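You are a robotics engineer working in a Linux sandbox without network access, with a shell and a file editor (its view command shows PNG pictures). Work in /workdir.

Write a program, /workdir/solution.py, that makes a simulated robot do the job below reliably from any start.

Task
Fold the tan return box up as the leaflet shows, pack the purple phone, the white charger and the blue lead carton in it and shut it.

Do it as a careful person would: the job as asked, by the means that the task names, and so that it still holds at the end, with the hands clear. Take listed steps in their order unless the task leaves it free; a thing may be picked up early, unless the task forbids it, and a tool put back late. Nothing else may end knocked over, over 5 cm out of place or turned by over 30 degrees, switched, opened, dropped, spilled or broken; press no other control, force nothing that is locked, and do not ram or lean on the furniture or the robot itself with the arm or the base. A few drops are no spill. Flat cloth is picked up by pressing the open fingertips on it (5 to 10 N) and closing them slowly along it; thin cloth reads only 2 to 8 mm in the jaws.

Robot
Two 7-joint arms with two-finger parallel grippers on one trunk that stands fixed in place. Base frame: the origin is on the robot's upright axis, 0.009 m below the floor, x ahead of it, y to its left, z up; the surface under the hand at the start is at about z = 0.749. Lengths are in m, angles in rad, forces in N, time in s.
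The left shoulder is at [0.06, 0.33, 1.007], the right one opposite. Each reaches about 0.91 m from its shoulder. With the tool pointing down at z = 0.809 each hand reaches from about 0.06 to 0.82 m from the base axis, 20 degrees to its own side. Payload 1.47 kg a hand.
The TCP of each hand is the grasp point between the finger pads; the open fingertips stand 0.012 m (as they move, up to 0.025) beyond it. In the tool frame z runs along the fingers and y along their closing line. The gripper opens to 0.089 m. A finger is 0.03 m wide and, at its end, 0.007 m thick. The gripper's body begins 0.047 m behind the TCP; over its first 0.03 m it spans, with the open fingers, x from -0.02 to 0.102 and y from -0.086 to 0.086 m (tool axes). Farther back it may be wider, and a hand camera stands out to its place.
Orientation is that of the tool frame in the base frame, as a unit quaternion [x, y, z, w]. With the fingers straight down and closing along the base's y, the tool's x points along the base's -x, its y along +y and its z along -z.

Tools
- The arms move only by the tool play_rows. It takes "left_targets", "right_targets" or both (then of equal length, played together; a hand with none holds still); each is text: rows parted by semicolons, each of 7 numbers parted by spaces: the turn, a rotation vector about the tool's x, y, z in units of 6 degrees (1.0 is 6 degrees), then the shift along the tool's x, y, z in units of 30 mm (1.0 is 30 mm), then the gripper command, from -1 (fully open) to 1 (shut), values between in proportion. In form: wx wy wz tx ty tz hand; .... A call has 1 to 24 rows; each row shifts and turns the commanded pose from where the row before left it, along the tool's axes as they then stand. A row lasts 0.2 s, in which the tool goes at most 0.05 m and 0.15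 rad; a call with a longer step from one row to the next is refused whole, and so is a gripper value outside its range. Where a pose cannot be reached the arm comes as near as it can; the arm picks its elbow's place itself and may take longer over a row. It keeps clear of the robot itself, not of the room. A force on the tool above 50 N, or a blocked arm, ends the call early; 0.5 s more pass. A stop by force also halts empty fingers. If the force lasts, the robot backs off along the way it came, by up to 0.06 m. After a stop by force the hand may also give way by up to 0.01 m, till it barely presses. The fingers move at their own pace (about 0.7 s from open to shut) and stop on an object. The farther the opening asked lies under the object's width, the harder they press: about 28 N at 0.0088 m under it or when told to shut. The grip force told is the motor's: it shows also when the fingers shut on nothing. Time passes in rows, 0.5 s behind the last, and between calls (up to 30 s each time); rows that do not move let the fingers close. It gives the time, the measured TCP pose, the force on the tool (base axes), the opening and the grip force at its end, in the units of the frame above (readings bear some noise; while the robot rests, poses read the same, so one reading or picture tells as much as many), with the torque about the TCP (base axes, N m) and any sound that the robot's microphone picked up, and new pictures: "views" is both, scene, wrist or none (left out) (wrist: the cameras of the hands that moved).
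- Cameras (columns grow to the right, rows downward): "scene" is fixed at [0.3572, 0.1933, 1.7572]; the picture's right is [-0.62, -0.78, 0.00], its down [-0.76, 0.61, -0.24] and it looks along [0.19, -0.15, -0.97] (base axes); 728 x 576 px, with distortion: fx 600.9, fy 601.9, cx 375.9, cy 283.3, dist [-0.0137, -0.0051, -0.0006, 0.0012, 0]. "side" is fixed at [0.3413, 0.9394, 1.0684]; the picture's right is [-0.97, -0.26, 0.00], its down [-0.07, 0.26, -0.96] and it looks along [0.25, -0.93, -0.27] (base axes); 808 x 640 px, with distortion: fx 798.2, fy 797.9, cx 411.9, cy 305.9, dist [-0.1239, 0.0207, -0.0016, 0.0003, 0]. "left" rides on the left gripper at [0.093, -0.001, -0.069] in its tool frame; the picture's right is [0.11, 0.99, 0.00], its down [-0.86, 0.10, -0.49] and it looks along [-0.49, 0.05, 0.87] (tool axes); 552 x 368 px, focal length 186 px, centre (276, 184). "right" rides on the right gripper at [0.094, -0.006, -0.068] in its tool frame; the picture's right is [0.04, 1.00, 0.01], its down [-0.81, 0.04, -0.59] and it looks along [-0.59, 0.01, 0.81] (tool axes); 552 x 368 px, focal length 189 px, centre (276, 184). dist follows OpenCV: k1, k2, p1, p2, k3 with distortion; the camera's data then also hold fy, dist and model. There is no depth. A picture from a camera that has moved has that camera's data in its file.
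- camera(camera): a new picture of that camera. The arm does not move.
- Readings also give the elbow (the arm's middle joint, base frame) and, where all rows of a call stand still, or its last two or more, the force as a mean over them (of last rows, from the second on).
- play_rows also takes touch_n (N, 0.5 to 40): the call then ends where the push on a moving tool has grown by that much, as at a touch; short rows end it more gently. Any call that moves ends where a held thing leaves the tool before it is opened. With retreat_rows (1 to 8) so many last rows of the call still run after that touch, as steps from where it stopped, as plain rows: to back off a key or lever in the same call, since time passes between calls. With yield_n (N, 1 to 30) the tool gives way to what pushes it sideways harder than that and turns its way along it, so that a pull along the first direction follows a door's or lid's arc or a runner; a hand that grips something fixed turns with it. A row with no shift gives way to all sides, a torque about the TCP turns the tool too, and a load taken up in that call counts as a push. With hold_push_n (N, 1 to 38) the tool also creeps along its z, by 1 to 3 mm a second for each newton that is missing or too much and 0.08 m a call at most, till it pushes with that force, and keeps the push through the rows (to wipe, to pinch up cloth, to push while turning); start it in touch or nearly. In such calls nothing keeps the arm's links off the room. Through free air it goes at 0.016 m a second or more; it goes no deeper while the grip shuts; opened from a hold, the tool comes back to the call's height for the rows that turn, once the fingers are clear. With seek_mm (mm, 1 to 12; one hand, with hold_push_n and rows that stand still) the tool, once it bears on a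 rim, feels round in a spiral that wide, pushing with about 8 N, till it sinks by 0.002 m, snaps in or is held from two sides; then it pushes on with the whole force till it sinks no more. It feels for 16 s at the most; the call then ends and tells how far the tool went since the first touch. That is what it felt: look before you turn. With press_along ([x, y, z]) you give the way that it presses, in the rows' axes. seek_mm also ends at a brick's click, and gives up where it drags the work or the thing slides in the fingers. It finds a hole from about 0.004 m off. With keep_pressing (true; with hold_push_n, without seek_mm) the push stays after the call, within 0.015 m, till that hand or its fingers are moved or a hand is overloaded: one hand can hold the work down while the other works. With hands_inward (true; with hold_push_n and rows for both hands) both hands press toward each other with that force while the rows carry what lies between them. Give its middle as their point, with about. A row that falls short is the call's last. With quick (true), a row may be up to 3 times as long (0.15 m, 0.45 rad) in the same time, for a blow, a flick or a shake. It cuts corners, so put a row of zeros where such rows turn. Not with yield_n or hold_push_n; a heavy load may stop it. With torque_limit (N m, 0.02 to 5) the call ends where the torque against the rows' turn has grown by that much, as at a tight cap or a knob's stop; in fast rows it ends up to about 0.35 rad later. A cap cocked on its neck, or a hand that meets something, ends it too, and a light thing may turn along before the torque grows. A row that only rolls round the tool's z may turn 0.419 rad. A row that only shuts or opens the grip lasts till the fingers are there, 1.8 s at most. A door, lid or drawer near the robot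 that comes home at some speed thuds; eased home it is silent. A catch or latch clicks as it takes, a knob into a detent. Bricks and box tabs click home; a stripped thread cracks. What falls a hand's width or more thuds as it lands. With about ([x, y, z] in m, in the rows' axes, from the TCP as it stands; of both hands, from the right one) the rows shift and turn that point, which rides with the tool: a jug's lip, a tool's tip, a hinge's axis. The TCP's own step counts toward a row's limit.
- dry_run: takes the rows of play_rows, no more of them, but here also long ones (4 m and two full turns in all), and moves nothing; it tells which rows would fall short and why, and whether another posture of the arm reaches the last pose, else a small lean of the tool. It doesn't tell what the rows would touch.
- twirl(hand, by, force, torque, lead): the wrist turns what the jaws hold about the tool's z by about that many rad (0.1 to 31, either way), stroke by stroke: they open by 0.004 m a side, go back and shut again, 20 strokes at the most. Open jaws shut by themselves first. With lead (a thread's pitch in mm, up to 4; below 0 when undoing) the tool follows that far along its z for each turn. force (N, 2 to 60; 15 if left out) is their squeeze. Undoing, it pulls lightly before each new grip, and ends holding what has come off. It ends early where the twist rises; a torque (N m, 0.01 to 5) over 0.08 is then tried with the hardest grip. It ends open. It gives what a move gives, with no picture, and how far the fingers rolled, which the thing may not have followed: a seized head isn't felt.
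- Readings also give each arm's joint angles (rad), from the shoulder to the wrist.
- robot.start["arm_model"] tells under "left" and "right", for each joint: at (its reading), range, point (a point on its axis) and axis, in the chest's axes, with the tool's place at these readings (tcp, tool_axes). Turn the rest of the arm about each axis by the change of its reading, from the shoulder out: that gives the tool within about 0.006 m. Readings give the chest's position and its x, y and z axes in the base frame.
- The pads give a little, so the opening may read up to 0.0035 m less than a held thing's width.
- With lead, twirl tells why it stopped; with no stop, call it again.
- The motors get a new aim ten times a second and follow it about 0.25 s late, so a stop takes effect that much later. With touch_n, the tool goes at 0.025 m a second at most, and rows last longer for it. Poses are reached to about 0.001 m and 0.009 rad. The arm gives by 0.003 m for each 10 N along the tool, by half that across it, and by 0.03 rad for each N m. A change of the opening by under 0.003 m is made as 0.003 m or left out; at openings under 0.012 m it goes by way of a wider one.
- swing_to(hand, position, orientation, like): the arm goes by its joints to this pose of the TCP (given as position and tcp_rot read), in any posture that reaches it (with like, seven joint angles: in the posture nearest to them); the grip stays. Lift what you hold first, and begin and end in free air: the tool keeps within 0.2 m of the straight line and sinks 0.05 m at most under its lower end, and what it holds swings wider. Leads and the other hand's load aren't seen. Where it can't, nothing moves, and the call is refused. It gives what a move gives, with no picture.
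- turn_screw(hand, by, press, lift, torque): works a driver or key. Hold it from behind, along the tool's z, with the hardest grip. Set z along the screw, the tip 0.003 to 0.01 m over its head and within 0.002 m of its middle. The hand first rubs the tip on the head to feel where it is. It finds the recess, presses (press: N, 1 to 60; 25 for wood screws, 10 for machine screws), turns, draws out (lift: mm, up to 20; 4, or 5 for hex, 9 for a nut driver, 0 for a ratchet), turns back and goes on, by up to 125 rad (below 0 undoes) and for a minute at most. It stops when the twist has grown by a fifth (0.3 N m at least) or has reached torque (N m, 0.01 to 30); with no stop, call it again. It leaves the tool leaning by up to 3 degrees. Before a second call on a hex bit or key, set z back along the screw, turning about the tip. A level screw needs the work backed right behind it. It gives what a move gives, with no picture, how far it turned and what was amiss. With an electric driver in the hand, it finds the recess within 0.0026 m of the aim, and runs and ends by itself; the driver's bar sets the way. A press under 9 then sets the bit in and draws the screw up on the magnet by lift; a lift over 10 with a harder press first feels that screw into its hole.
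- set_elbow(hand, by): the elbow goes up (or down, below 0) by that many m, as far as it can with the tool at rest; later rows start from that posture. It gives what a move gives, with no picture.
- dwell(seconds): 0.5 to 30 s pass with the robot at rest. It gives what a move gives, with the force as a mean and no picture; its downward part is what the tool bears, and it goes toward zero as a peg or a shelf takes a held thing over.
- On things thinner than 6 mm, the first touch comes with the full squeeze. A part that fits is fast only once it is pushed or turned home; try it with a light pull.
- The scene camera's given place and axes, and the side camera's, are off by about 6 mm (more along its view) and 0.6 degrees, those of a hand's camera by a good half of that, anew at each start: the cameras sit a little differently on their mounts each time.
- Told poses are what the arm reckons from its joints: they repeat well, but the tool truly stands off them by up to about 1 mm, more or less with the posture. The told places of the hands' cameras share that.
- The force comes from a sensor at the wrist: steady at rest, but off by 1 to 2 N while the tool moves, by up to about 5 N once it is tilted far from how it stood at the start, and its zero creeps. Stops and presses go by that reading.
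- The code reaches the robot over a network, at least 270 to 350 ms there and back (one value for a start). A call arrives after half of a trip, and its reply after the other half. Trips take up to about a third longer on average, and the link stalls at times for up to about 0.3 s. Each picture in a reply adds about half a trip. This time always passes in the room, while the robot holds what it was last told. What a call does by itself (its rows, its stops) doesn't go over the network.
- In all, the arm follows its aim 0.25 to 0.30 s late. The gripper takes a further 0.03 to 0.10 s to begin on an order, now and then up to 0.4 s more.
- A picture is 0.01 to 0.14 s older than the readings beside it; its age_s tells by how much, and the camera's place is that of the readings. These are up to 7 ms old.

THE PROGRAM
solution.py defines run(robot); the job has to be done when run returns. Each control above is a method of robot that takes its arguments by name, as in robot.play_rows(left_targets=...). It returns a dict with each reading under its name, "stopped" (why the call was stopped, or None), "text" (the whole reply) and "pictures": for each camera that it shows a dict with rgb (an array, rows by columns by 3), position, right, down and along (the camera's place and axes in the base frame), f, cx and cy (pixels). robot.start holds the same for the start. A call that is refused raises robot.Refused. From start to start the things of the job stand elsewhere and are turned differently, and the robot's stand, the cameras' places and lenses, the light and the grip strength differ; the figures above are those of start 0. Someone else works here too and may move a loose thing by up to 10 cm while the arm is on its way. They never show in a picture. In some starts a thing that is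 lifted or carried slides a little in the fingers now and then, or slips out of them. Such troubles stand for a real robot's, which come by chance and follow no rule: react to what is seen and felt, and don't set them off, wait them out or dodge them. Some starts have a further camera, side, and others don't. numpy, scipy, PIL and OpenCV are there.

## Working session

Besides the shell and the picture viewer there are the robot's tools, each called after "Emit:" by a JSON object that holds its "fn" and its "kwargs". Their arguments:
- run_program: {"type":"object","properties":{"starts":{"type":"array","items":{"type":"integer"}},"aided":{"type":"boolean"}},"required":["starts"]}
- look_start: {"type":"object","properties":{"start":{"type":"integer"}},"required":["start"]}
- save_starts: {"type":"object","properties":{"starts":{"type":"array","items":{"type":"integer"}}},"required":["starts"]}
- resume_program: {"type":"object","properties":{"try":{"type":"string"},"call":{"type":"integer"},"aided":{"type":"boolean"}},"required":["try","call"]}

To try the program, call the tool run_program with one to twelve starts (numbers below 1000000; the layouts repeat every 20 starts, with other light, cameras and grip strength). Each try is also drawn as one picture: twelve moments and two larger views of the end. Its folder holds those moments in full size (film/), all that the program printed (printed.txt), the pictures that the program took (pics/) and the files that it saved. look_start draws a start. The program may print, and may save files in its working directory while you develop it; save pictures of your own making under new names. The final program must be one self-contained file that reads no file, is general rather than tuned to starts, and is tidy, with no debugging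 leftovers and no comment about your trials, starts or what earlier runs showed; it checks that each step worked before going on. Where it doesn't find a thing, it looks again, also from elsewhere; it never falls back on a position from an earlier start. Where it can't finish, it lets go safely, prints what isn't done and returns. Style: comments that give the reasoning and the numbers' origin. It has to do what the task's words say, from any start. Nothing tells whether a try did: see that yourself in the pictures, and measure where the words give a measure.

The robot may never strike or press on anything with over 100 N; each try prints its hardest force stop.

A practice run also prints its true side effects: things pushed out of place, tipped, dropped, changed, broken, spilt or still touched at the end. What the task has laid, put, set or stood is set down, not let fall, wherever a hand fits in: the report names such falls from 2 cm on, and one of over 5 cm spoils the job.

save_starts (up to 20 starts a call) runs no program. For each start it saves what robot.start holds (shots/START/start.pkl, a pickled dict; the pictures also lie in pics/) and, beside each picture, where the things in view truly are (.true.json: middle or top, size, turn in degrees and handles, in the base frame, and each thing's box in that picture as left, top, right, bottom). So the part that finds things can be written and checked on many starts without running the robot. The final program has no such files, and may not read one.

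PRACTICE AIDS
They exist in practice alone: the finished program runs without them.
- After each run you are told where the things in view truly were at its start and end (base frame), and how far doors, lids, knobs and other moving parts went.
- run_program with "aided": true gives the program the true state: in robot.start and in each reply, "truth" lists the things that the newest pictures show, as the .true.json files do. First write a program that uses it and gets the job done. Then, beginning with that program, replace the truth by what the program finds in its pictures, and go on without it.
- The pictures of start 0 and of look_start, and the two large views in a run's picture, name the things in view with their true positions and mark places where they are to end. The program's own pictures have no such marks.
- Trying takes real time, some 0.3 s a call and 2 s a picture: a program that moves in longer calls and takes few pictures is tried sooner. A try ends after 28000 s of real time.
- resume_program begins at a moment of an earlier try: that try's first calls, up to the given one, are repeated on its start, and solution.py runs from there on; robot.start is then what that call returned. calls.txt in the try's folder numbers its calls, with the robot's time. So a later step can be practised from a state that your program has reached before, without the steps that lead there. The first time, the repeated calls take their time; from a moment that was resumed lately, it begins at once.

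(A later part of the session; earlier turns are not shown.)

Emit:
{"fn": "run_program", "kwargs": {"starts": [1,3,5,6,27,31,39,12], "aided": true}}

```text
start 1: the program ran to its end; ended at 889 s after 423 calls; force stops 1, the hardest at 50 N; side effects: none; picture: runs/072_start1/film.png
truly, at the start (base frame, m): tan return box middle [0.641, 0.061, 0.735], turned -9.0 degrees; purple phone middle [0.543, -0.257, 0.77], turned 43.0 degrees; tan return box inside top [0.641, 0.063, 0.737], turned -9.0 degrees; white charger middle [0.62, -0.275, 0.75], turned 24.0 degrees; blue lead carton middle [0.672, -0.358, 0.749], turned 3.0 degrees; tan return box left side middle [0.529, 0.08, 0.735], turned to 0.0 degrees (shut 90.0, open 0.0); tan return box left front ear middle [0.514, -0.013, 0.735], turned to 0.0 degrees (shut 90.0, open 0.0); tan return box left back ear middle [0.544, 0.171, 0.735], turned to 0.0 degrees (shut 90.0, open 0.0); red job board middle [0.61, -0.296, 0.747], turned 62.0 degrees; tan return box front wall middle [0.625, -0.031, 0.735], turned to -0.0 degrees (shut 90.0, open 0.0); tan return box wall top middle [0.622, -0.053, 0.735], turned to -0.0 degrees (shut 90.0, open 0.0); tan return box inner wall middle [0.618, -0.074, 0.735], turned to 0.0 degrees (shut 90.0, open 0.0); tan return box back wall middle [0.656, 0.154, 0.735], turned to -0.0 degrees (shut 90.0, open 0.0); tan return box left lid wing middle [0.568, 0.26, 0.735], turned to 0.0 degrees (shut 90.0, open 0.0); tan return box lid middle [0.67, 0.24, 0.735], turned to 0.0 degrees (shut 90.0, open 0.0); tan return box right side middle [0.752, 0.043, 0.735], turned to 0.0 degrees (shut 90.0, open 0.0)
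truly, at the end (base frame, m): tan return box middle [0.534, 0.022, 0.735], turned -5.0 degrees; purple phone middle [0.53, -0.012, 0.741], turned 85.0 degrees; tan return box inside top [0.534, 0.024, 0.737], turned -5.0 degrees; white charger middle [0.584, 0.054, 0.747], turned -5.0 degrees; blue lead carton middle [0.5, 0.064, 0.746], turned -5.0 degrees; tan return box wall top middle [0.528, -0.048, 0.773], turned to 88.9 degrees (shut 90.0, open 0.0); tan return box front wall middle [0.528, -0.052, 0.754], turned to 89.2 degrees (shut 90.0, open 0.0); tan return box lid flap middle [0.529, -0.04, 0.761], turned to 86.4 degrees (shut 90.0, open 0.0); tan return box inner wall middle [0.528, -0.045, 0.755], turned to 90.1 degrees (shut 90.0, open 0.0); tan return box right front ear middle [0.599, -0.054, 0.755], turned to 89.4 degrees (shut 90.0, open 0.0); tan return box left front ear middle [0.458, -0.042, 0.755], turned to 89.5 degrees (shut 90.0, open 0.0); tan return box lid middle [0.535, 0.03, 0.774], turned to 92.5 degrees (shut 90.0, open 0.0); tan return box right lid wing middle [0.621, 0.02, 0.761], turned to 101.4 degrees (shut 90.0, open 0.0); tan return box left lid wing middle [0.447, 0.034, 0.76], turned to 97.1 degrees (shut 90.0, open 0.0); tan return box right side middle [0.628, 0.015, 0.754], turned to 88.8 degrees (shut 90.0, open 0.0); tan return box left side middle [0.44, 0.03, 0.754], turned to 89.0 degrees (shut 90.0, open 0.0)
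truly, parts that move: tan return box left side turns from 90 (shut) to 0 (open) degrees: 0 at the start, 0 to 159.2 on the way, 89 at the end; tan return box left front ear turns from 90 (shut) to 0 (open) degrees: 0 at the start, -74 to 146.6 on the way, 89.5 at the end; tan return box left back ear turns from 90 (shut) to 0 (open) degrees: 0 at the start, -74 to 150.2 on the way, 89.2 at the end; tan return box front wall turns from 90 (shut) to 0 (open) degrees: -0 at the start, -0 to 90.9 on the way, 89.2 at the end; tan return box wall top turns from 90 (shut) to 0 (open) degrees: -0 at the start, -0 to 98.3 on the way, 88.9 at the end; tan return box inner wall turns from 90 (shut) to 0 (open) degrees: 0 at the start, 0 to 108.1 on the way, 90.1 at the end; tan return box back wall turns from 90 (shut) to 0 (open) degrees: -0 at the start, -0.1 to 90.7 on the way, 86.6 at the end; tan return box left lid wing turns from 90 (shut) to 0 (open) degrees: 0 at the start, 0 to 172 on the way, 97.1 at the end
  at call 65
Trying to fold the right side up: the right side didn't come up.
  at call 80
Trying to fold the right side up: stopped in row 5 (right hand): the force on the tool passed its limit at 50 N (the readings are from after the stop); the commanded pose is now the measured one.
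  at call 234
Trying to fold the lid's right wing: the right wing stands at only 85 degrees.
The box is folded, packed and shut.
time 888.2 calls 423

start 3: the program ran to its end; ended at 773 s after 364 calls; force stops 0; side effects: none; picture: runs/072_start3/film.png
truly, at the start (base frame, m): tan return box middle [0.493, 0.035, 0.751], turned -25.0 degrees; purple phone middle [0.482, -0.269, 0.786], turned 141.0 degrees; tan return box inside top [0.494, 0.037, 0.753], turned -25.0 degrees; white charger middle [0.553, -0.271, 0.766], turned 93.0 degrees; blue lead carton middle [0.657, -0.281, 0.764], turned 80.0 degrees; red job board middle [0.579, -0.287, 0.763], turned 75.0 degrees; tan return box left side middle [0.39, 0.082, 0.751], turned to 0.0 degrees (shut 90.0, open 0.0); tan return box left front ear middle [0.351, -0.003, 0.751], turned to 0.0 degrees (shut 90.0, open 0.0); tan return box inner wall middle [0.436, -0.09, 0.751], turned to 0.0 degrees (shut 90.0, open 0.0); tan return box front wall middle [0.454, -0.05, 0.751], turned to -0.0 degrees (shut 90.0, open 0.0); tan return box wall top middle [0.445, -0.07, 0.751], turned to 0.0 degrees (shut 90.0, open 0.0); tan return box right front ear middle [0.556, -0.098, 0.751], turned to 0.0 degrees (shut 90.0, open 0.0); tan return box left back ear middle [0.43, 0.166, 0.751], turned to 0.0 degrees (shut 90.0, open 0.0); tan return box back wall middle [0.532, 0.12, 0.751], turned to -0.0 degrees (shut 90.0, open 0.0); tan return box right side middle [0.596, -0.012, 0.751], turned to 0.0 degrees (shut 90.0, open 0.0); tan return box left lid wing middle [0.476, 0.245, 0.751], turned to 0.0 degrees (shut 90.0, open 0.0)
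truly, at the end (base frame, m): tan return box middle [0.471, 0.023, 0.751], turned -12.0 degrees; purple phone middle [0.465, -0.004, 0.757], turned 78.0 degrees; tan return box inside top [0.471, 0.024, 0.753], turned -12.0 degrees; white charger middle [0.523, 0.047, 0.763], turned 167.0 degrees; blue lead carton middle [0.449, 0.067, 0.761], turned 167.0 degrees; tan return box wall top middle [0.455, -0.047, 0.789], turned to 90.4 degrees (shut 90.0, open 0.0); tan return box front wall middle [0.454, -0.05, 0.77], turned to 89.2 degrees (shut 90.0, open 0.0); tan return box lid flap middle [0.457, -0.038, 0.775], turned to 85.9 degrees (shut 90.0, open 0.0); tan return box inner wall middle [0.456, -0.043, 0.77], turned to 88.5 degrees (shut 90.0, open 0.0); tan return box right front ear middle [0.524, -0.062, 0.77], turned to 89.5 degrees (shut 90.0, open 0.0); tan return box left front ear middle [0.386, -0.031, 0.77], turned to 89.5 degrees (shut 90.0, open 0.0); tan return box lid middle [0.472, 0.03, 0.789], turned to 93.1 degrees (shut 90.0, open 0.0); tan return box right lid wing middle [0.557, 0.008, 0.775], turned to 97.5 degrees (shut 90.0, open 0.0); tan return box left lid wing middle [0.385, 0.046, 0.775], turned to 94.9 degrees (shut 90.0, open 0.0); tan return box left side middle [0.379, 0.043, 0.77], turned to 89.3 degrees (shut 90.0, open 0.0); tan return box right side middle [0.563, 0.002, 0.77], turned to 88.9 degrees (shut 90.0, open 0.0)
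truly, parts that move: tan return box left side turns from 90 (shut) to 0 (open) degrees: 0 at the start, 0 to 159.2 on the way, 89.3 at the end; tan return box left front ear turns from 90 (shut) to 0 (open) degrees: 0 at the start, -74.2 to 146.6 on the way, 89.5 at the end; tan return box inner wall turns from 90 (shut) to 0 (open) degrees: 0 at the start, 0 to 107.1 on the way, 88.5 at the end; tan return box front wall turns from 90 (shut) to 0 (open) degrees: -0 at the start, -0 to 90.8 on the way, 89.2 at the end; tan return box wall top turns from 90 (shut) to 0 (open) degrees: 0 at the start, 0 to 98.3 on the way, 90.4 at the end; tan return box right front ear turns from 90 (shut) to 0 (open) degrees: 0 at the start, -74.8 to 149.4 on the way, 89.5 at the end; tan return box left back ear turns from 90 (shut) to 0 (open) degrees: 0 at the start, -74.1 to 149.6 on the way, 89.2 at the end; tan return box back wall turns from 90 (shut) to 0 (open) degrees: -0 at the start, -0.1 to 90.7 on the way, 86.6 at the end
The box is folded, packed and shut.
time 772.0 calls 364

start 5: the program ran to its end; ended at 854 s after 391 calls; force stops 1, the hardest at 50 N; side effects: none; picture: runs/072_start5/film.png
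truly, at the start (base frame, m): tan return box middle [0.626, 0.168, 0.746], turned -2.0 degrees; purple phone middle [0.624, -0.165, 0.781], turned 27.0 degrees; tan return box inside top [0.626, 0.17, 0.748], turned -2.0 degrees; white charger middle [0.701, -0.116, 0.762], turned -14.0 degrees; blue lead carton middle [0.778, -0.087, 0.76], turned 65.0 degrees; tan return box left side middle [0.513, 0.172, 0.746], turned to 0.0 degrees (shut 90.0, open 0.0); tan return box left back ear middle [0.516, 0.265, 0.746], turned to 0.0 degrees (shut 90.0, open 0.0); tan return box left front ear middle [0.51, 0.078, 0.746], turned to 0.0 degrees (shut 90.0, open 0.0); tan return box left lid wing middle [0.529, 0.356, 0.746], turned to 0.0 degrees (shut 90.0, open 0.0); tan return box back wall middle [0.629, 0.262, 0.746], turned to -0.0 degrees (shut 90.0, open 0.0); tan return box front wall middle [0.622, 0.075, 0.746], turned to -0.0 degrees (shut 90.0, open 0.0); tan return box wall top middle [0.622, 0.053, 0.746], turned to -0.0 degrees (shut 90.0, open 0.0); tan return box inner wall middle [0.621, 0.031, 0.746], turned to 0.0 degrees (shut 90.0, open 0.0); red job board middle [0.707, -0.138, 0.758], turned 108.0 degrees; tan return box lid middle [0.632, 0.349, 0.746], turned to 0.0 degrees (shut 90.0, open 0.0); tan return box right side middle [0.739, 0.164, 0.746], turned to 0.0 degrees (shut 90.0, open 0.0)
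truly, at the end (base frame, m): tan return box middle [0.581, 0.078, 0.746], turned 9.0 degrees; purple phone middle [0.586, 0.044, 0.752], turned 99.0 degrees; tan return box inside top [0.581, 0.08, 0.748], turned 9.0 degrees; white charger middle [0.621, 0.122, 0.759], turned 9.0 degrees; blue lead carton middle [0.547, 0.112, 0.757], turned 9.0 degrees; tan return box wall top middle [0.593, 0.008, 0.785], turned to 87.3 degrees (shut 90.0, open 0.0); tan return box front wall middle [0.593, 0.005, 0.766], turned to 89.2 degrees (shut 90.0, open 0.0); tan return box lid flap middle [0.592, 0.016, 0.772], turned to 86.4 degrees (shut 90.0, open 0.0); tan return box inner wall middle [0.592, 0.012, 0.766], turned to 91.6 degrees (shut 90.0, open 0.0); tan return box left front ear middle [0.523, -0.003, 0.766], turned to 89.5 degrees (shut 90.0, open 0.0); tan return box right front ear middle [0.663, 0.02, 0.766], turned to 89.4 degrees (shut 90.0, open 0.0); tan return box lid middle [0.58, 0.085, 0.786], turned to 92.5 degrees (shut 90.0, open 0.0); red job board middle [0.707, -0.138, 0.758], turned 108.0 degrees; tan return box left lid wing middle [0.493, 0.068, 0.771], turned to 91.7 degrees (shut 90.0, open 0.0); tan return box right lid wing middle [0.667, 0.097, 0.772], turned to 97.0 degrees (shut 90.0, open 0.0); tan return box left side middle [0.488, 0.063, 0.766], turned to 89.3 degrees (shut 90.0, open 0.0)
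truly, parts that move: tan return box left side turns from 90 (shut) to 0 (open) degrees: 0 at the start, 0 to 159 on the way, 89.3 at the end; tan return box left back ear turns from 90 (shut) to 0 (open) degrees: 0 at the start, -73.6 to 146.4 on the way, 89.2 at the end; tan return box left front ear turns from 90 (shut) to 0 (open) degrees: 0 at the start, -73.6 to 149.1 on the way, 89.5 at the end; tan return box left lid wing turns from 90 (shut) to 0 (open) degrees: 0 at the start, 0 to 162.8 on the way, 91.7 at the end; tan return box back wall turns from 90 (shut) to 0 (open) degrees: -0 at the start, -0.1 to 90.7 on the way, 86.5 at the end; tan return box front wall turns from 90 (shut) to 0 (open) degrees: -0 at the start, -0 to 91 on the way, 89.2 at the end; tan return box wall top turns from 90 (shut) to 0 (open) degrees: -0 at the start, -0 to 98.3 on the way, 87.3 at the end; tan return box inner wall turns from 90 (shut) to 0 (open) degrees: 0 at the start, 0 to 108 on the way, 91.6 at the end
  at call 60
Trying to fold the right side up: stopped in row 7 (right hand): the force on the tool passed its limit at 50 N (the readings are from after the stop); the commanded pose is now the measured one.
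The box is folded, packed and shut.
time 852.5 calls 391

start 6: the program ran to its end; ended at 663 s after 305 calls; force stops 0; side effects: none; picture: runs/072_start6/film.png
truly, at the start (base frame, m): tan return box middle [0.503, 0.136, 0.735], turned 34.0 degrees; purple phone middle [0.696, -0.185, 0.77], turned -165.0 degrees; tan return box inside top [0.502, 0.137, 0.736], turned 34.0 degrees; white charger middle [0.616, -0.252, 0.751], turned -63.0 degrees; blue lead carton middle [0.548, -0.313, 0.748], turned 2.0 degrees; tan return box back wall middle [0.45, 0.213, 0.735], turned to -0.0 degrees (shut 90.0, open 0.0); tan return box left back ear middle [0.357, 0.149, 0.735], turned to 0.0 degrees (shut 90.0, open 0.0); tan return box left side middle [0.409, 0.072, 0.735], turned to 0.0 degrees (shut 90.0, open 0.0); tan return box lid middle [0.401, 0.286, 0.735], turned to -0.0 degrees (shut 90.0, open 0.0); tan return box left lid wing middle [0.314, 0.229, 0.735], turned to 0.0 degrees (shut 90.0, open 0.0); tan return box right back ear middle [0.544, 0.276, 0.735], turned to 0.0 degrees (shut 90.0, open 0.0); tan return box right side middle [0.596, 0.2, 0.735], turned to 0.0 degrees (shut 90.0, open 0.0); tan return box front wall middle [0.555, 0.059, 0.735], turned to -0.0 degrees (shut 90.0, open 0.0); tan return box left front ear middle [0.463, -0.005, 0.735], turned to 0.0 degrees (shut 90.0, open 0.0); tan return box right lid wing middle [0.485, 0.346, 0.735], turned to 0.0 degrees (shut 90.0, open 0.0); tan return box wall top middle [0.568, 0.041, 0.735], turned to -0.0 degrees (shut 90.0, open 0.0)
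truly, at the end (base frame, m): tan return box middle [0.469, 0.014, 0.735], turned -5.0 degrees; purple phone middle [0.696, -0.185, 0.77], turned -165.0 degrees; tan return box inside top [0.469, 0.016, 0.736], turned -5.0 degrees; white charger middle [0.616, -0.252, 0.751], turned -63.0 degrees; blue lead carton middle [0.548, -0.313, 0.748], turned 2.0 degrees; tan return box lid flap middle [0.486, 0.216, 0.869], turned to 52.5 degrees (shut 90.0, open 0.0); tan return box lid middle [0.482, 0.167, 0.807], turned to 0.5 degrees (shut 90.0, open 0.0); tan return box left lid wing middle [0.394, 0.167, 0.819], turned to 96.2 degrees (shut 90.0, open 0.0); tan return box wall top middle [0.463, -0.057, 0.773], turned to 89.2 degrees (shut 90.0, open 0.0); tan return box right lid wing middle [0.568, 0.152, 0.819], turned to 98.3 degrees (shut 90.0, open 0.0); tan return box front wall middle [0.463, -0.06, 0.754], turned to 89.2 degrees (shut 90.0, open 0.0); tan return box inner wall middle [0.463, -0.053, 0.754], turned to 89.7 degrees (shut 90.0, open 0.0); tan return box left front ear middle [0.392, -0.051, 0.754], turned to 89.5 degrees (shut 90.0, open 0.0); tan return box right front ear middle [0.534, -0.063, 0.754], turned to 89.5 degrees (shut 90.0, open 0.0); tan return box back wall middle [0.476, 0.102, 0.748], turned to 42.1 degrees (shut 90.0, open 0.0); tan return box left back ear middle [0.403, 0.093, 0.754], turned to 84.2 degrees (shut 90.0, open 0.0)
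truly, parts that move: tan return box back wall turns from 90 (shut) to 0 (open) degrees: -0 at the start, -0.1 to 89.9 on the way, 42.1 at the end; tan return box left back ear turns from 90 (shut) to 0 (open) degrees: 0 at the start, -73.9 to 146.5 on the way, 84.2 at the end; tan return box left side turns from 90 (shut) to 0 (open) degrees: 0 at the start, 0 to 159.1 on the way, 88.8 at the end; tan return box lid turns from 90 (shut) to 0 (open) degrees: -0 at the start, -0 to 8.1 on the way, 0.5 at the end; tan return box left lid wing turns from 90 (shut) to 0 (open) degrees: 0 at the start, 0 to 169.4 on the way, 96.2 at the end; tan return box right back ear turns from 90 (shut) to 0 (open) degrees: 0 at the start, -74.9 to 144.4 on the way, 84.2 at the end; tan return box right side turns from 90 (shut) to 0 (open) degrees: 0 at the start, 0 to 159.5 on the way, 88.8 at the end; tan return box front wall turns from 90 (shut) to 0 (open) degrees: -0 at the start, -0 to 90.8 on the way, 89.2 at the end
  at call 263
Trying to pack the phone: right hand out of reach, approached as far as the arm can: row 6 (row 6: the arm is stretched; short by 0.004 m and 0.07 rad).
  at call 276
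Trying to pack the phone: right hand out of reach, approached as far as the arm can: row 7 (row 7: the arm is stretched; short by 0.005 m and 0.122 rad).
  at call 289
Trying to pack the phone: right hand out of reach, approached as far as the arm can: row 7 (row 7: the arm is stretched; short by 0.005 m and 0.105 rad).
  at call 302
Trying to pack the phone: right hand out of reach, approached as far as the arm can: row 6 (row 6: the arm is stretched; short by 0.003 m and 0.052 rad).
Not done: pack the phone; pack the charger; pack the carton; shut the box.
time 662.3 calls 305

start 27: the program ran to its end; ended at 810 s after 378 calls; force stops 1, the hardest at 50 N; side effects: none; picture: runs/072_start27/film.png
truly, at the start (base frame, m): tan return box middle [0.518, -0.188, 0.743], turned -29.0 degrees; purple phone middle [0.437, -0.523, 0.778], turned 128.0 degrees; tan return box inside top [0.519, -0.186, 0.744], turned -29.0 degrees; white charger middle [0.489, -0.562, 0.759], turned 23.0 degrees; blue lead carton middle [0.589, -0.597, 0.757], turned 48.0 degrees; tan return box left back ear middle [0.465, -0.052, 0.743], turned to 0.0 degrees (shut 90.0, open 0.0); tan return box left lid wing middle [0.517, 0.023, 0.743], turned to 0.0 degrees (shut 90.0, open 0.0); red job board middle [0.52, -0.561, 0.755], turned 75.0 degrees; tan return box left side middle [0.419, -0.133, 0.743], turned to 0.0 degrees (shut 90.0, open 0.0); tan return box back wall middle [0.564, -0.107, 0.743], turned to -0.0 degrees (shut 90.0, open 0.0); tan return box lid middle [0.607, -0.03, 0.743], turned to 0.0 degrees (shut 90.0, open 0.0); tan return box inner wall middle [0.451, -0.308, 0.743], turned to 0.0 degrees (shut 90.0, open 0.0); tan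 return box wall top middle [0.461, -0.289, 0.743], turned to 0.0 degrees (shut 90.0, open 0.0); tan return box lid flap middle [0.647, 0.043, 0.743], turned to 0.0 degrees (shut 90.0, open 0.0); tan return box front wall middle [0.472, -0.269, 0.743], turned to -0.0 degrees (shut 90.0, open 0.0); tan return box right front ear middle [0.57, -0.325, 0.743], turned to 0.0 degrees (shut 90.0, open 0.0)
truly, at the end (base frame, m): tan return box middle [0.473, 0.002, 0.743], turned -11.0 degrees; purple phone middle [0.463, -0.031, 0.749], turned 79.0 degrees; tan return box inside top [0.473, 0.003, 0.744], turned -11.0 degrees; white charger middle [0.526, 0.025, 0.755], turned -11.0 degrees; blue lead carton middle [0.448, 0.043, 0.753], turned -10.0 degrees; tan return box wall top middle [0.459, -0.068, 0.781], turned to 86.8 degrees (shut 90.0, open 0.0); tan return box front wall middle [0.459, -0.071, 0.762], turned to 89.2 degrees (shut 90.0, open 0.0); tan return box lid flap middle [0.461, -0.06, 0.768], turned to 86.4 degrees (shut 90.0, open 0.0); tan return box inner wall middle [0.46, -0.064, 0.762], turned to 92.1 degrees (shut 90.0, open 0.0); tan return box left front ear middle [0.39, -0.055, 0.762], turned to 89.5 degrees (shut 90.0, open 0.0); tan return box right front ear middle [0.529, -0.081, 0.762], turned to 89.4 degrees (shut 90.0, open 0.0); tan return box lid middle [0.474, 0.009, 0.782], turned to 92.4 degrees (shut 90.0, open 0.0); tan return box left lid wing middle [0.387, 0.023, 0.768], turned to 94.8 degrees (shut 90.0, open 0.0); tan return box right lid wing middle [0.56, -0.01, 0.768], turned to 97.3 degrees (shut 90.0, open 0.0); tan return box left side middle [0.38, 0.019, 0.762], turned to 89.1 degrees (shut 90.0, open 0.0);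 tan return box right side middle [0.566, -0.016, 0.762], turned to 88.8 degrees (shut 90.0, open 0.0)
truly, parts that move: tan return box left back ear turns from 90 (shut) to 0 (open) degrees: 0 at the start, -75.9 to 145.6 on the way, 89.2 at the end; tan return box left lid wing turns from 90 (shut) to 0 (open) degrees: 0 at the start, 0 to 169.1 on the way, 94.8 at the end; tan return box left side turns from 90 (shut) to 0 (open) degrees: 0 at the start, 0 to 159.8 on the way, 89.1 at the end; tan return box back wall turns from 90 (shut) to 0 (open) degrees: -0 at the start, -0.1 to 90.7 on the way, 86.5 at the end; tan return box lid turns from 90 (shut) to 0 (open) degrees: 0 at the start, 0 to 92.5 on the way, 92.4 at the end; tan return box inner wall turns from 90 (shut) to 0 (open) degrees: 0 at the start, 0 to 107.6 on the way, 92.1 at the end; tan return box wall top turns from 90 (shut) to 0 (open) degrees: 0 at the start, -0.1 to 98.3 on the way, 86.8 at the end; tan return box lid flap turns from 90 (shut) to 0 (open) degrees: 0 at the start, -6.8 to 106.2 on the way, 86.4 at the end
  at call 65
Trying to fold the right side up: stopped in row 8 (right hand): the force on the tool passed its limit at 50 N (the readings are from after the stop); the commanded pose is now the measured one.
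The box is folded, packed and shut.
time 809.2 calls 378

start 31: the program ran to its end; ended at 797 s after 367 calls; force stops 0; side effects: none; picture: runs/072_start31/film.png
truly, at the start (base frame, m): tan return box middle [0.473, 0.206, 0.745], turned 13.0 degrees; purple phone middle [0.617, -0.159, 0.779], turned 81.0 degrees; tan return box inside top [0.472, 0.208, 0.746], turned 13.0 degrees; white charger middle [0.684, -0.137, 0.761], turned 49.0 degrees; blue lead carton middle [0.765, -0.123, 0.759], turned 51.0 degrees; tan return box left side middle [0.362, 0.181, 0.745], turned to 0.0 degrees (shut 90.0, open 0.0); tan return box front wall middle [0.493, 0.115, 0.745], turned to -0.0 degrees (shut 90.0, open 0.0); tan return box left front ear middle [0.383, 0.089, 0.745], turned to 0.0 degrees (shut 90.0, open 0.0); tan return box wall top middle [0.498, 0.093, 0.745], turned to 0.0 degrees (shut 90.0, open 0.0); tan return box inner wall middle [0.502, 0.072, 0.745], turned to 0.0 degrees (shut 90.0, open 0.0); tan return box back wall middle [0.452, 0.297, 0.745], turned to -0.0 degrees (shut 90.0, open 0.0); tan return box left back ear middle [0.342, 0.272, 0.745], turned to 0.0 degrees (shut 90.0, open 0.0); tan return box right side middle [0.583, 0.23, 0.745], turned to 0.0 degrees (shut 90.0, open 0.0); tan return box right front ear middle [0.603, 0.138, 0.745], turned to 0.0 degrees (shut 90.0, open 0.0); red job board middle [0.69, -0.156, 0.757], turned 95.0 degrees; tan return box right back ear middle [0.563, 0.321, 0.745], turned to 0.0 degrees (shut 90.0, open 0.0)
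truly, at the end (base frame, m): tan return box middle [0.46, 0.026, 0.745], turned 14.0 degrees; purple phone middle [0.468, -0.008, 0.751], turned 104.0 degrees; tan return box inside top [0.46, 0.028, 0.746], turned 14.0 degrees; white charger middle [0.496, 0.073, 0.758], turned 14.0 degrees; blue lead carton middle [0.418, 0.052, 0.756], turned 14.0 degrees; tan return box wall top middle [0.477, -0.043, 0.783], turned to 91.1 degrees (shut 90.0, open 0.0); tan return box front wall middle [0.478, -0.046, 0.764], turned to 89.2 degrees (shut 90.0, open 0.0); tan return box lid flap middle [0.475, -0.035, 0.77], turned to 86.3 degrees (shut 90.0, open 0.0); tan return box inner wall middle [0.476, -0.039, 0.764], turned to 87.9 degrees (shut 90.0, open 0.0); tan return box left front ear middle [0.408, -0.06, 0.764], turned to 89.5 degrees (shut 90.0, open 0.0); tan return box right front ear middle [0.546, -0.026, 0.764], turned to 89.5 degrees (shut 90.0, open 0.0); tan return box lid middle [0.459, 0.033, 0.784], turned to 92.6 degrees (shut 90.0, open 0.0); tan return box left lid wing middle [0.374, 0.01, 0.77], turned to 95.6 degrees (shut 90.0, open 0.0); tan return box right lid wing middle [0.544, 0.051, 0.77], turned to 97.4 degrees (shut 90.0, open 0.0); tan return box left side middle [0.369, 0.004, 0.764], turned to 89.0 degrees (shut 90.0, open 0.0); tan return box right side middle [0.552, 0.049, 0.764], turned to 89.1 degrees (shut 90.0, open 0.0)
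truly, parts that move: tan return box left side turns from 90 (shut) to 0 (open) degrees: 0 at the start, 0 to 159.3 on the way, 89 at the end; tan return box front wall turns from 90 (shut) to 0 (open) degrees: -0 at the start, -0 to 90.8 on the way, 89.2 at the end; tan return box left front ear turns from 90 (shut) to 0 (open) degrees: 0 at the start, -74.5 to 150.5 on the way, 89.5 at the end; tan return box wall top turns from 90 (shut) to 0 (open) degrees: 0 at the start, -0.1 to 98.4 on the way, 91.1 at the end; tan return box inner wall turns from 90 (shut) to 0 (open) degrees: 0 at the start, 0 to 108.2 on the way, 87.9 at the end; tan return box back wall turns from 90 (shut) to 0 (open) degrees: -0 at the start, -0.1 to 90.7 on the way, 86.6 at the end; tan return box left back ear turns from 90 (shut) to 0 (open) degrees: 0 at the start, -74.5 to 151.3 on the way, 89.2 at the end; tan return box right side turns from 90 (shut) to 0 (open) degrees: 0 at the start, 0 to 159.7 on the way, 89.1 at the end
The box is folded, packed and shut.
time 796.0 calls 367

start 39: the program crashed; ended at 388 s after 176 calls; force stops 0; side effects: none; picture: runs/072_start39/film.png
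truly, at the start (base frame, m): tan return box middle [0.678, 0.039, 0.746], turned 40.0 degrees; purple phone middle [0.598, -0.26, 0.779], turned -166.0 degrees; tan return box inside top [0.677, 0.04, 0.748], turned 40.0 degrees; white charger middle [0.659, -0.258, 0.762], turned 0.0 degrees; blue lead carton middle [0.737, -0.24, 0.76], turned -175.0 degrees; tan return box left lid wing middle [0.48, 0.112, 0.746], turned to 0.0 degrees (shut 90.0, open 0.0); tan return box left back ear middle [0.532, 0.036, 0.746], turned to 0.0 degrees (shut 90.0, open 0.0); tan return box lid middle [0.561, 0.177, 0.746], turned to -0.0 degrees (shut 90.0, open 0.0); tan return box lid flap middle [0.507, 0.241, 0.746], turned to 0.0 degrees (shut 90.0, open 0.0); tan return box left side middle [0.592, -0.034, 0.746], turned to 0.0 degrees (shut 90.0, open 0.0); tan return box back wall middle [0.618, 0.11, 0.746], turned to -0.0 degrees (shut 90.0, open 0.0); red job board middle [0.68, -0.244, 0.757], turned 107.0 degrees; tan return box left front ear middle [0.653, -0.106, 0.746], turned to 0.0 degrees (shut 90.0, open 0.0); tan return box right lid wing middle [0.639, 0.246, 0.746], turned to 0.0 degrees (shut 90.0, open 0.0)
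truly, at the end (base frame, m): tan return box middle [0.61, 0.165, 0.746], turned 1.0 degrees; purple phone middle [0.598, -0.26, 0.779], turned -166.0 degrees; tan return box inside top [0.61, 0.167, 0.748], turned 1.0 degrees; white charger middle [0.659, -0.258, 0.762], turned 0.0 degrees; blue lead carton middle [0.737, -0.24, 0.76], turned -175.0 degrees; tan return box inner wall middle [0.612, 0.083, 0.795], turned to 30.9 degrees (shut 90.0, open 0.0); tan return box wall top middle [0.612, 0.068, 0.779], turned to 54.6 degrees (shut 90.0, open 0.0); tan return box front wall middle [0.612, 0.079, 0.761], turned to 51.7 degrees (shut 90.0, open 0.0); tan return box left front ear middle [0.54, 0.092, 0.766], turned to 87.7 degrees (shut 90.0, open 0.0); tan return box right front ear middle [0.682, 0.095, 0.765], turned to 87.1 degrees (shut 90.0, open 0.0); tan return box lid middle [0.605, 0.346, 0.746], turned to -0.0 degrees (shut 90.0, open 0.0); tan return box left side middle [0.515, 0.163, 0.765], turned to 88.0 degrees (shut 90.0, open 0.0); tan return box lid flap middle [0.603, 0.43, 0.746], turned to 0.0 degrees (shut 90.0, open 0.0); tan return box right side middle [0.703, 0.167, 0.765], turned to 90.4 degrees (shut 90.0, open 0.0); tan return box left lid wing middle [0.501, 0.346, 0.746], turned to 0.0 degrees (shut 90.0, open 0.0); tan return box back wall middle [0.607, 0.258, 0.746], turned to 0.0 degrees (shut 90.0, open 0.0)
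truly, parts that move: tan return box left lid wing turns from 90 (shut) to 0 (open) degrees: 0 at the start, 0 to 0 on the way, 0 at the end; tan return box left back ear turns from 90 (shut) to 0 (open) degrees: 0 at the start, -72.9 to 148.2 on the way, 84.3 at the end; tan return box lid turns from 90 (shut) to 0 (open) degrees: -0 at the start, -0.1 to -0 on the way, -0 at the end; tan return box lid flap turns from 90 (shut) to 0 (open) degrees: 0 at the start, 0 to 0 on the way, 0 at the end; tan return box left side turns from 90 (shut) to 0 (open) degrees: 0 at the start, 0 to 158.9 on the way, 88 at the end; tan return box back wall turns from 90 (shut) to 0 (open) degrees: -0 at the start, -0 to 0.1 on the way, 0 at the end; tan return box left front ear turns from 90 (shut) to 0 (open) degrees: 0 at the start, -73 to 153.5 on the way, 87.7 at the end; tan return box right lid wing turns from 90 (shut) to 0 (open) degrees: 0 at the start, 0 to 0 on the way, 0 at the end
  at call 76
Trying to fold the right side up: the right side stands at only 81 degrees.
  at call 164
Trying to fold and lock the front: right hand out of reach, approached as far as the arm can: row 10 (row 10: joint 4 at its end (1 is at the shoulder); short by 0.009 m and 0.0 rad).
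Trying to fold and lock the front: right hand out of reach, approached as far as the arm can: row 1 (row 1: joint 4 at its end (1 is at the shoulder); short by 0.023 m and 0.0 rad).
Trying to fold and lock the front: right hand out of reach, approached as far as the arm can: row 1 (row 1: joint 4 at its end (1 is at the shoulder); short by 0.028 m and 0.0 rad).
Trying to fold and lock the front: right hand out of reach, approached as far as the arm can: row 1 (row 1: joint 4 at its end (1 is at the shoulder); short by 0.027 m and 0.0 rad).
Traceback (most recent call last):
  File "solution.py", line 1779, in run
    try: j.work()
         ~~~~~~^^
  File "solution.py", line 1684, in work
    self.withdraw()
    ~~~~~~~~~~~~~^^
  File "solution.py", line 1649, in withdraw
    arms.move_both({hand: [self.aside(hand)] for hand in hands})
    ~~~~~~~~~~~~~~^^^^^^^^^^^^^^^^^^^^^^^^^^^^^^^^^^^^^^^^^^^^^^
  File "solution.py", line 731, in move_both
    return self.play({hand: path[1:] for hand, path in paths.items()}, **options)
           ~~~~~~~~~^^^^^^^^^^^^^^^^^^^^^^^^^^^^^^^^^^^^^^^^^^^^^^^^^^^^^^^^^^^^^
  File "solution.py", line 758, in play
    raise Trouble(stop or short[0])
<run_path>.Trouble: right hand out of reach, approached as far as the arm can: row 1 (row 1: joint 4 at its end (1 is at the shoulder); short by 0.036 m and 0.0 rad)

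start 12: the program ran to its end; ended at 827 s after 388 calls; force stops 0; side effects: none; picture: runs/072_start12/film.png
truly, at the start (base frame, m): tan return box middle [0.647, 0.252, 0.737], turned 10.0 degrees; purple phone middle [0.765, -0.201, 0.771], turned -128.0 degrees; tan return box inside top [0.647, 0.253, 0.738], turned 10.0 degrees; white charger middle [0.68, -0.216, 0.753], turned 19.0 degrees; blue lead carton middle [0.594, -0.19, 0.751], turned 27.0 degrees; tan return box left side middle [0.536, 0.232, 0.737], turned to 0.0 degrees (shut 90.0, open 0.0); tan return box left front ear middle [0.552, 0.139, 0.737], turned to 0.0 degrees (shut 90.0, open 0.0); tan return box left back ear middle [0.52, 0.323, 0.737], turned to 0.0 degrees (shut 90.0, open 0.0); red job board middle [0.674, -0.187, 0.749], turned -88.0 degrees; tan return box front wall middle [0.663, 0.16, 0.737], turned to -0.0 degrees (shut 90.0, open 0.0); tan return box wall top middle [0.667, 0.138, 0.737], turned to -0.0 degrees (shut 90.0, open 0.0); tan return box left lid wing middle [0.513, 0.415, 0.737], turned to 0.0 degrees (shut 90.0, open 0.0); tan return box inner wall middle [0.671, 0.116, 0.737], turned to 0.0 degrees (shut 90.0, open 0.0); tan return box back wall middle [0.631, 0.343, 0.737], turned to -0.0 degrees (shut 90.0, open 0.0); tan return box lid middle [0.615, 0.43, 0.737], turned to 0.0 degrees (shut 90.0, open 0.0); tan return box right side middle [0.758, 0.271, 0.737], turned to 0.0 degrees (shut 90.0, open 0.0)
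truly, at the end (base frame, m): tan return box middle [0.563, 0.058, 0.737], turned 3.0 degrees; purple phone middle [0.561, 0.023, 0.743], turned 93.0 degrees; tan return box inside top [0.563, 0.06, 0.738], turned 3.0 degrees; white charger middle [0.61, 0.097, 0.75], turned 2.0 degrees; blue lead carton middle [0.522, 0.097, 0.748], turned 3.0 degrees; tan return box wall top middle [0.567, -0.013, 0.775], turned to 86.8 degrees (shut 90.0, open 0.0); tan return box front wall middle [0.567, -0.016, 0.756], turned to 89.2 degrees (shut 90.0, open 0.0); tan return box lid flap middle [0.566, -0.004, 0.762], turned to 86.4 degrees (shut 90.0, open 0.0); tan return box inner wall middle [0.566, -0.009, 0.757], turned to 92.1 degrees (shut 90.0, open 0.0); tan return box right front ear middle [0.637, -0.009, 0.756], turned to 89.4 degrees (shut 90.0, open 0.0); tan return box left front ear middle [0.496, -0.016, 0.756], turned to 89.5 degrees (shut 90.0, open 0.0); tan return box lid middle [0.563, 0.065, 0.776], turned to 92.5 degrees (shut 90.0, open 0.0); red job board middle [0.674, -0.187, 0.749], turned -88.0 degrees; tan return box right lid wing middle [0.651, 0.067, 0.762], turned to 97.2 degrees (shut 90.0, open 0.0); tan return box left lid wing middle [0.475, 0.058, 0.762], turned to 93.8 degrees (shut 90.0, open 0.0); tan return box right side middle [0.658, 0.063, 0.756], turned to 88.8 degrees (shut 90.0, open 0.0)
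truly, parts that move: tan return box left side turns from 90 (shut) to 0 (open) degrees: 0 at the start, 0 to 158.9 on the way, 89 at the end; tan return box left front ear turns from 90 (shut) to 0 (open) degrees: 0 at the start, -73 to 147.7 on the way, 89.5 at the end; tan return box left back ear turns from 90 (shut) to 0 (open) degrees: 0 at the start, -73 to 148.6 on the way, 89.2 at the end; tan return box front wall turns from 90 (shut) to 0 (open) degrees: -0 at the start, -0 to 91 on the way, 89.2 at the end; tan return box wall top turns from 90 (shut) to 0 (open) degrees: -0 at the start, -0 to 98.5 on the way, 86.8 at the end; tan return box left lid wing turns from 90 (shut) to 0 (open) degrees: 0 at the start, 0 to 166.9 on the way, 93.8 at the end; tan return box inner wall turns from 90 (shut) to 0 (open) degrees: 0 at the start, 0 to 108.4 on the way, 92.1 at the end; tan return box back wall turns from 90 (shut) to 0 (open) degrees: -0 at the start, -0.1 to 90.7 on the way, 86.6 at the end
  at call 69
Trying to fold the right side up: the right side didn't come up.
The box is folded, packed and shut.
time 825.5 calls 388
```

```bash
cd /workdir && ls && wc -l src/* && ./s 72
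```

```text
dev
mk
p
pics
runs
s
shots
solution.py
src
start0
t
v
  187 src/1_base.py
  263 src/2_vision.py
  121 src/3_things.py
  228 src/4_arms.py
  561 src/5_fold.py
  331 src/6_pack.py
   86 src/9_dev.py
    9 src/e1.py
   19 src/e2.py
   14 src/e3.py
   17 src/e4.py
   10 src/e5.py
 1846 total
072_start1 888s err1.5 pinch 0 7 9 5 12 9 | 
   !!65 the right side didn't come up
   
   !!80 stopped in row 5 (right hand): the force on the tool passed its limit at 50
   RS85 LS88 RBE85,LBE85 RFE86,LFE86 RS85,LS88 clickclick FW89,WT89,IW90 
   !!232 the right wing stands at only 85 degrees
   RW102 LW98 F58 BW42,LID1,F51 BW87,LID92,F87,RW102,LW98
072_start12 826s err3.1 pinch 3 6 10 13 9 | 
   !!69 the right side didn't come up
   RS86 LS88 RBE86,LBE85 RFE86,LFE84 RS84,LS88 clickclick FW89,WT87,IW92 RW98 LW94 F58 BW42,LID1,F51 BW86,LID92,F86,RW98,LW94
072_start27 809s err1.8 pinch 8 14 9 9 6 17 12 | 
   !!65 stopped in row 8 (right hand): the force on the tool passed its limit at 50
   RS87 LS88 RBE86,LBE83 RFE84,LFE85 RS87,LS89 clickclick FW89,WT86,IW92 RW98 LW96 F57 BW42,LID1,F54 BW85,LID92,F87,RW98,LW96
072_start3 772s err2.8 pinch 8 11 11 16 11 | RS87 LS88 RBE86,LBE84 RFE85,LFE83 RS88,LS89 clickclick FW88,WT90,IW88 RW98 LW95 F55 BW42,LID1,F53 BW86,LID93,F86,RW98,LW95
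072_start31 796s err2.7 pinch 7 7 15 | RS88 LS88 RBE87,LBE86 RFE84,LFE86 RS88,LS89 clickclick FW89,WT88,IW91 RW98 LW96 F56 BW42,LID1,F54 BW86,LID93,F86,RW98,LW96
072_start39 388s err1.1 pinch 5 9 | 
   !!74 the right side stands at only 81 degrees
   RS93 LS88 RBE84,LBE84 RFE86,LFE88 RS83,LS88 
   !!164 right hand out of reach, approached as far as the arm can: row 10 (row 10: j
   FW52,WT55,IW31
072_start5 852s err2.2 pinch 12 12 | 
   !!60 stopped in row 7 (right hand): the force on the tool passed its limit at 50
   RS86 LS88 RBE83,LBE84 RFE86,LFE85 RS84,LS88 clickclick FW90,WT87,IW92 RW98 LW92 F57 BW42,LID1,F52 BW86,LID92,F87,RW98,LW92
072_start6 662s err2.5 pinch 7 11 11 14 7 | RS88 LS88 RBE82,LBE83 RFE84,LFE86 RS88,LS88 clickclick FW89,WT89,IW90 RW98 LW96 F56 BW42,LID1,F52 
   !!263 right hand out of reach, approached as far as the arm can: row 6 (row 6: the
   
   !!276 right hand out of reach, approached as far as the arm can: row 7 (row 7: the
   
   !!289 right hand out of reach, approached as far as the arm can: row 7 (row 7: the
   
   !!302 right hand out of reach, approached as far as the arm can: row 6 (row 6: the
  
```

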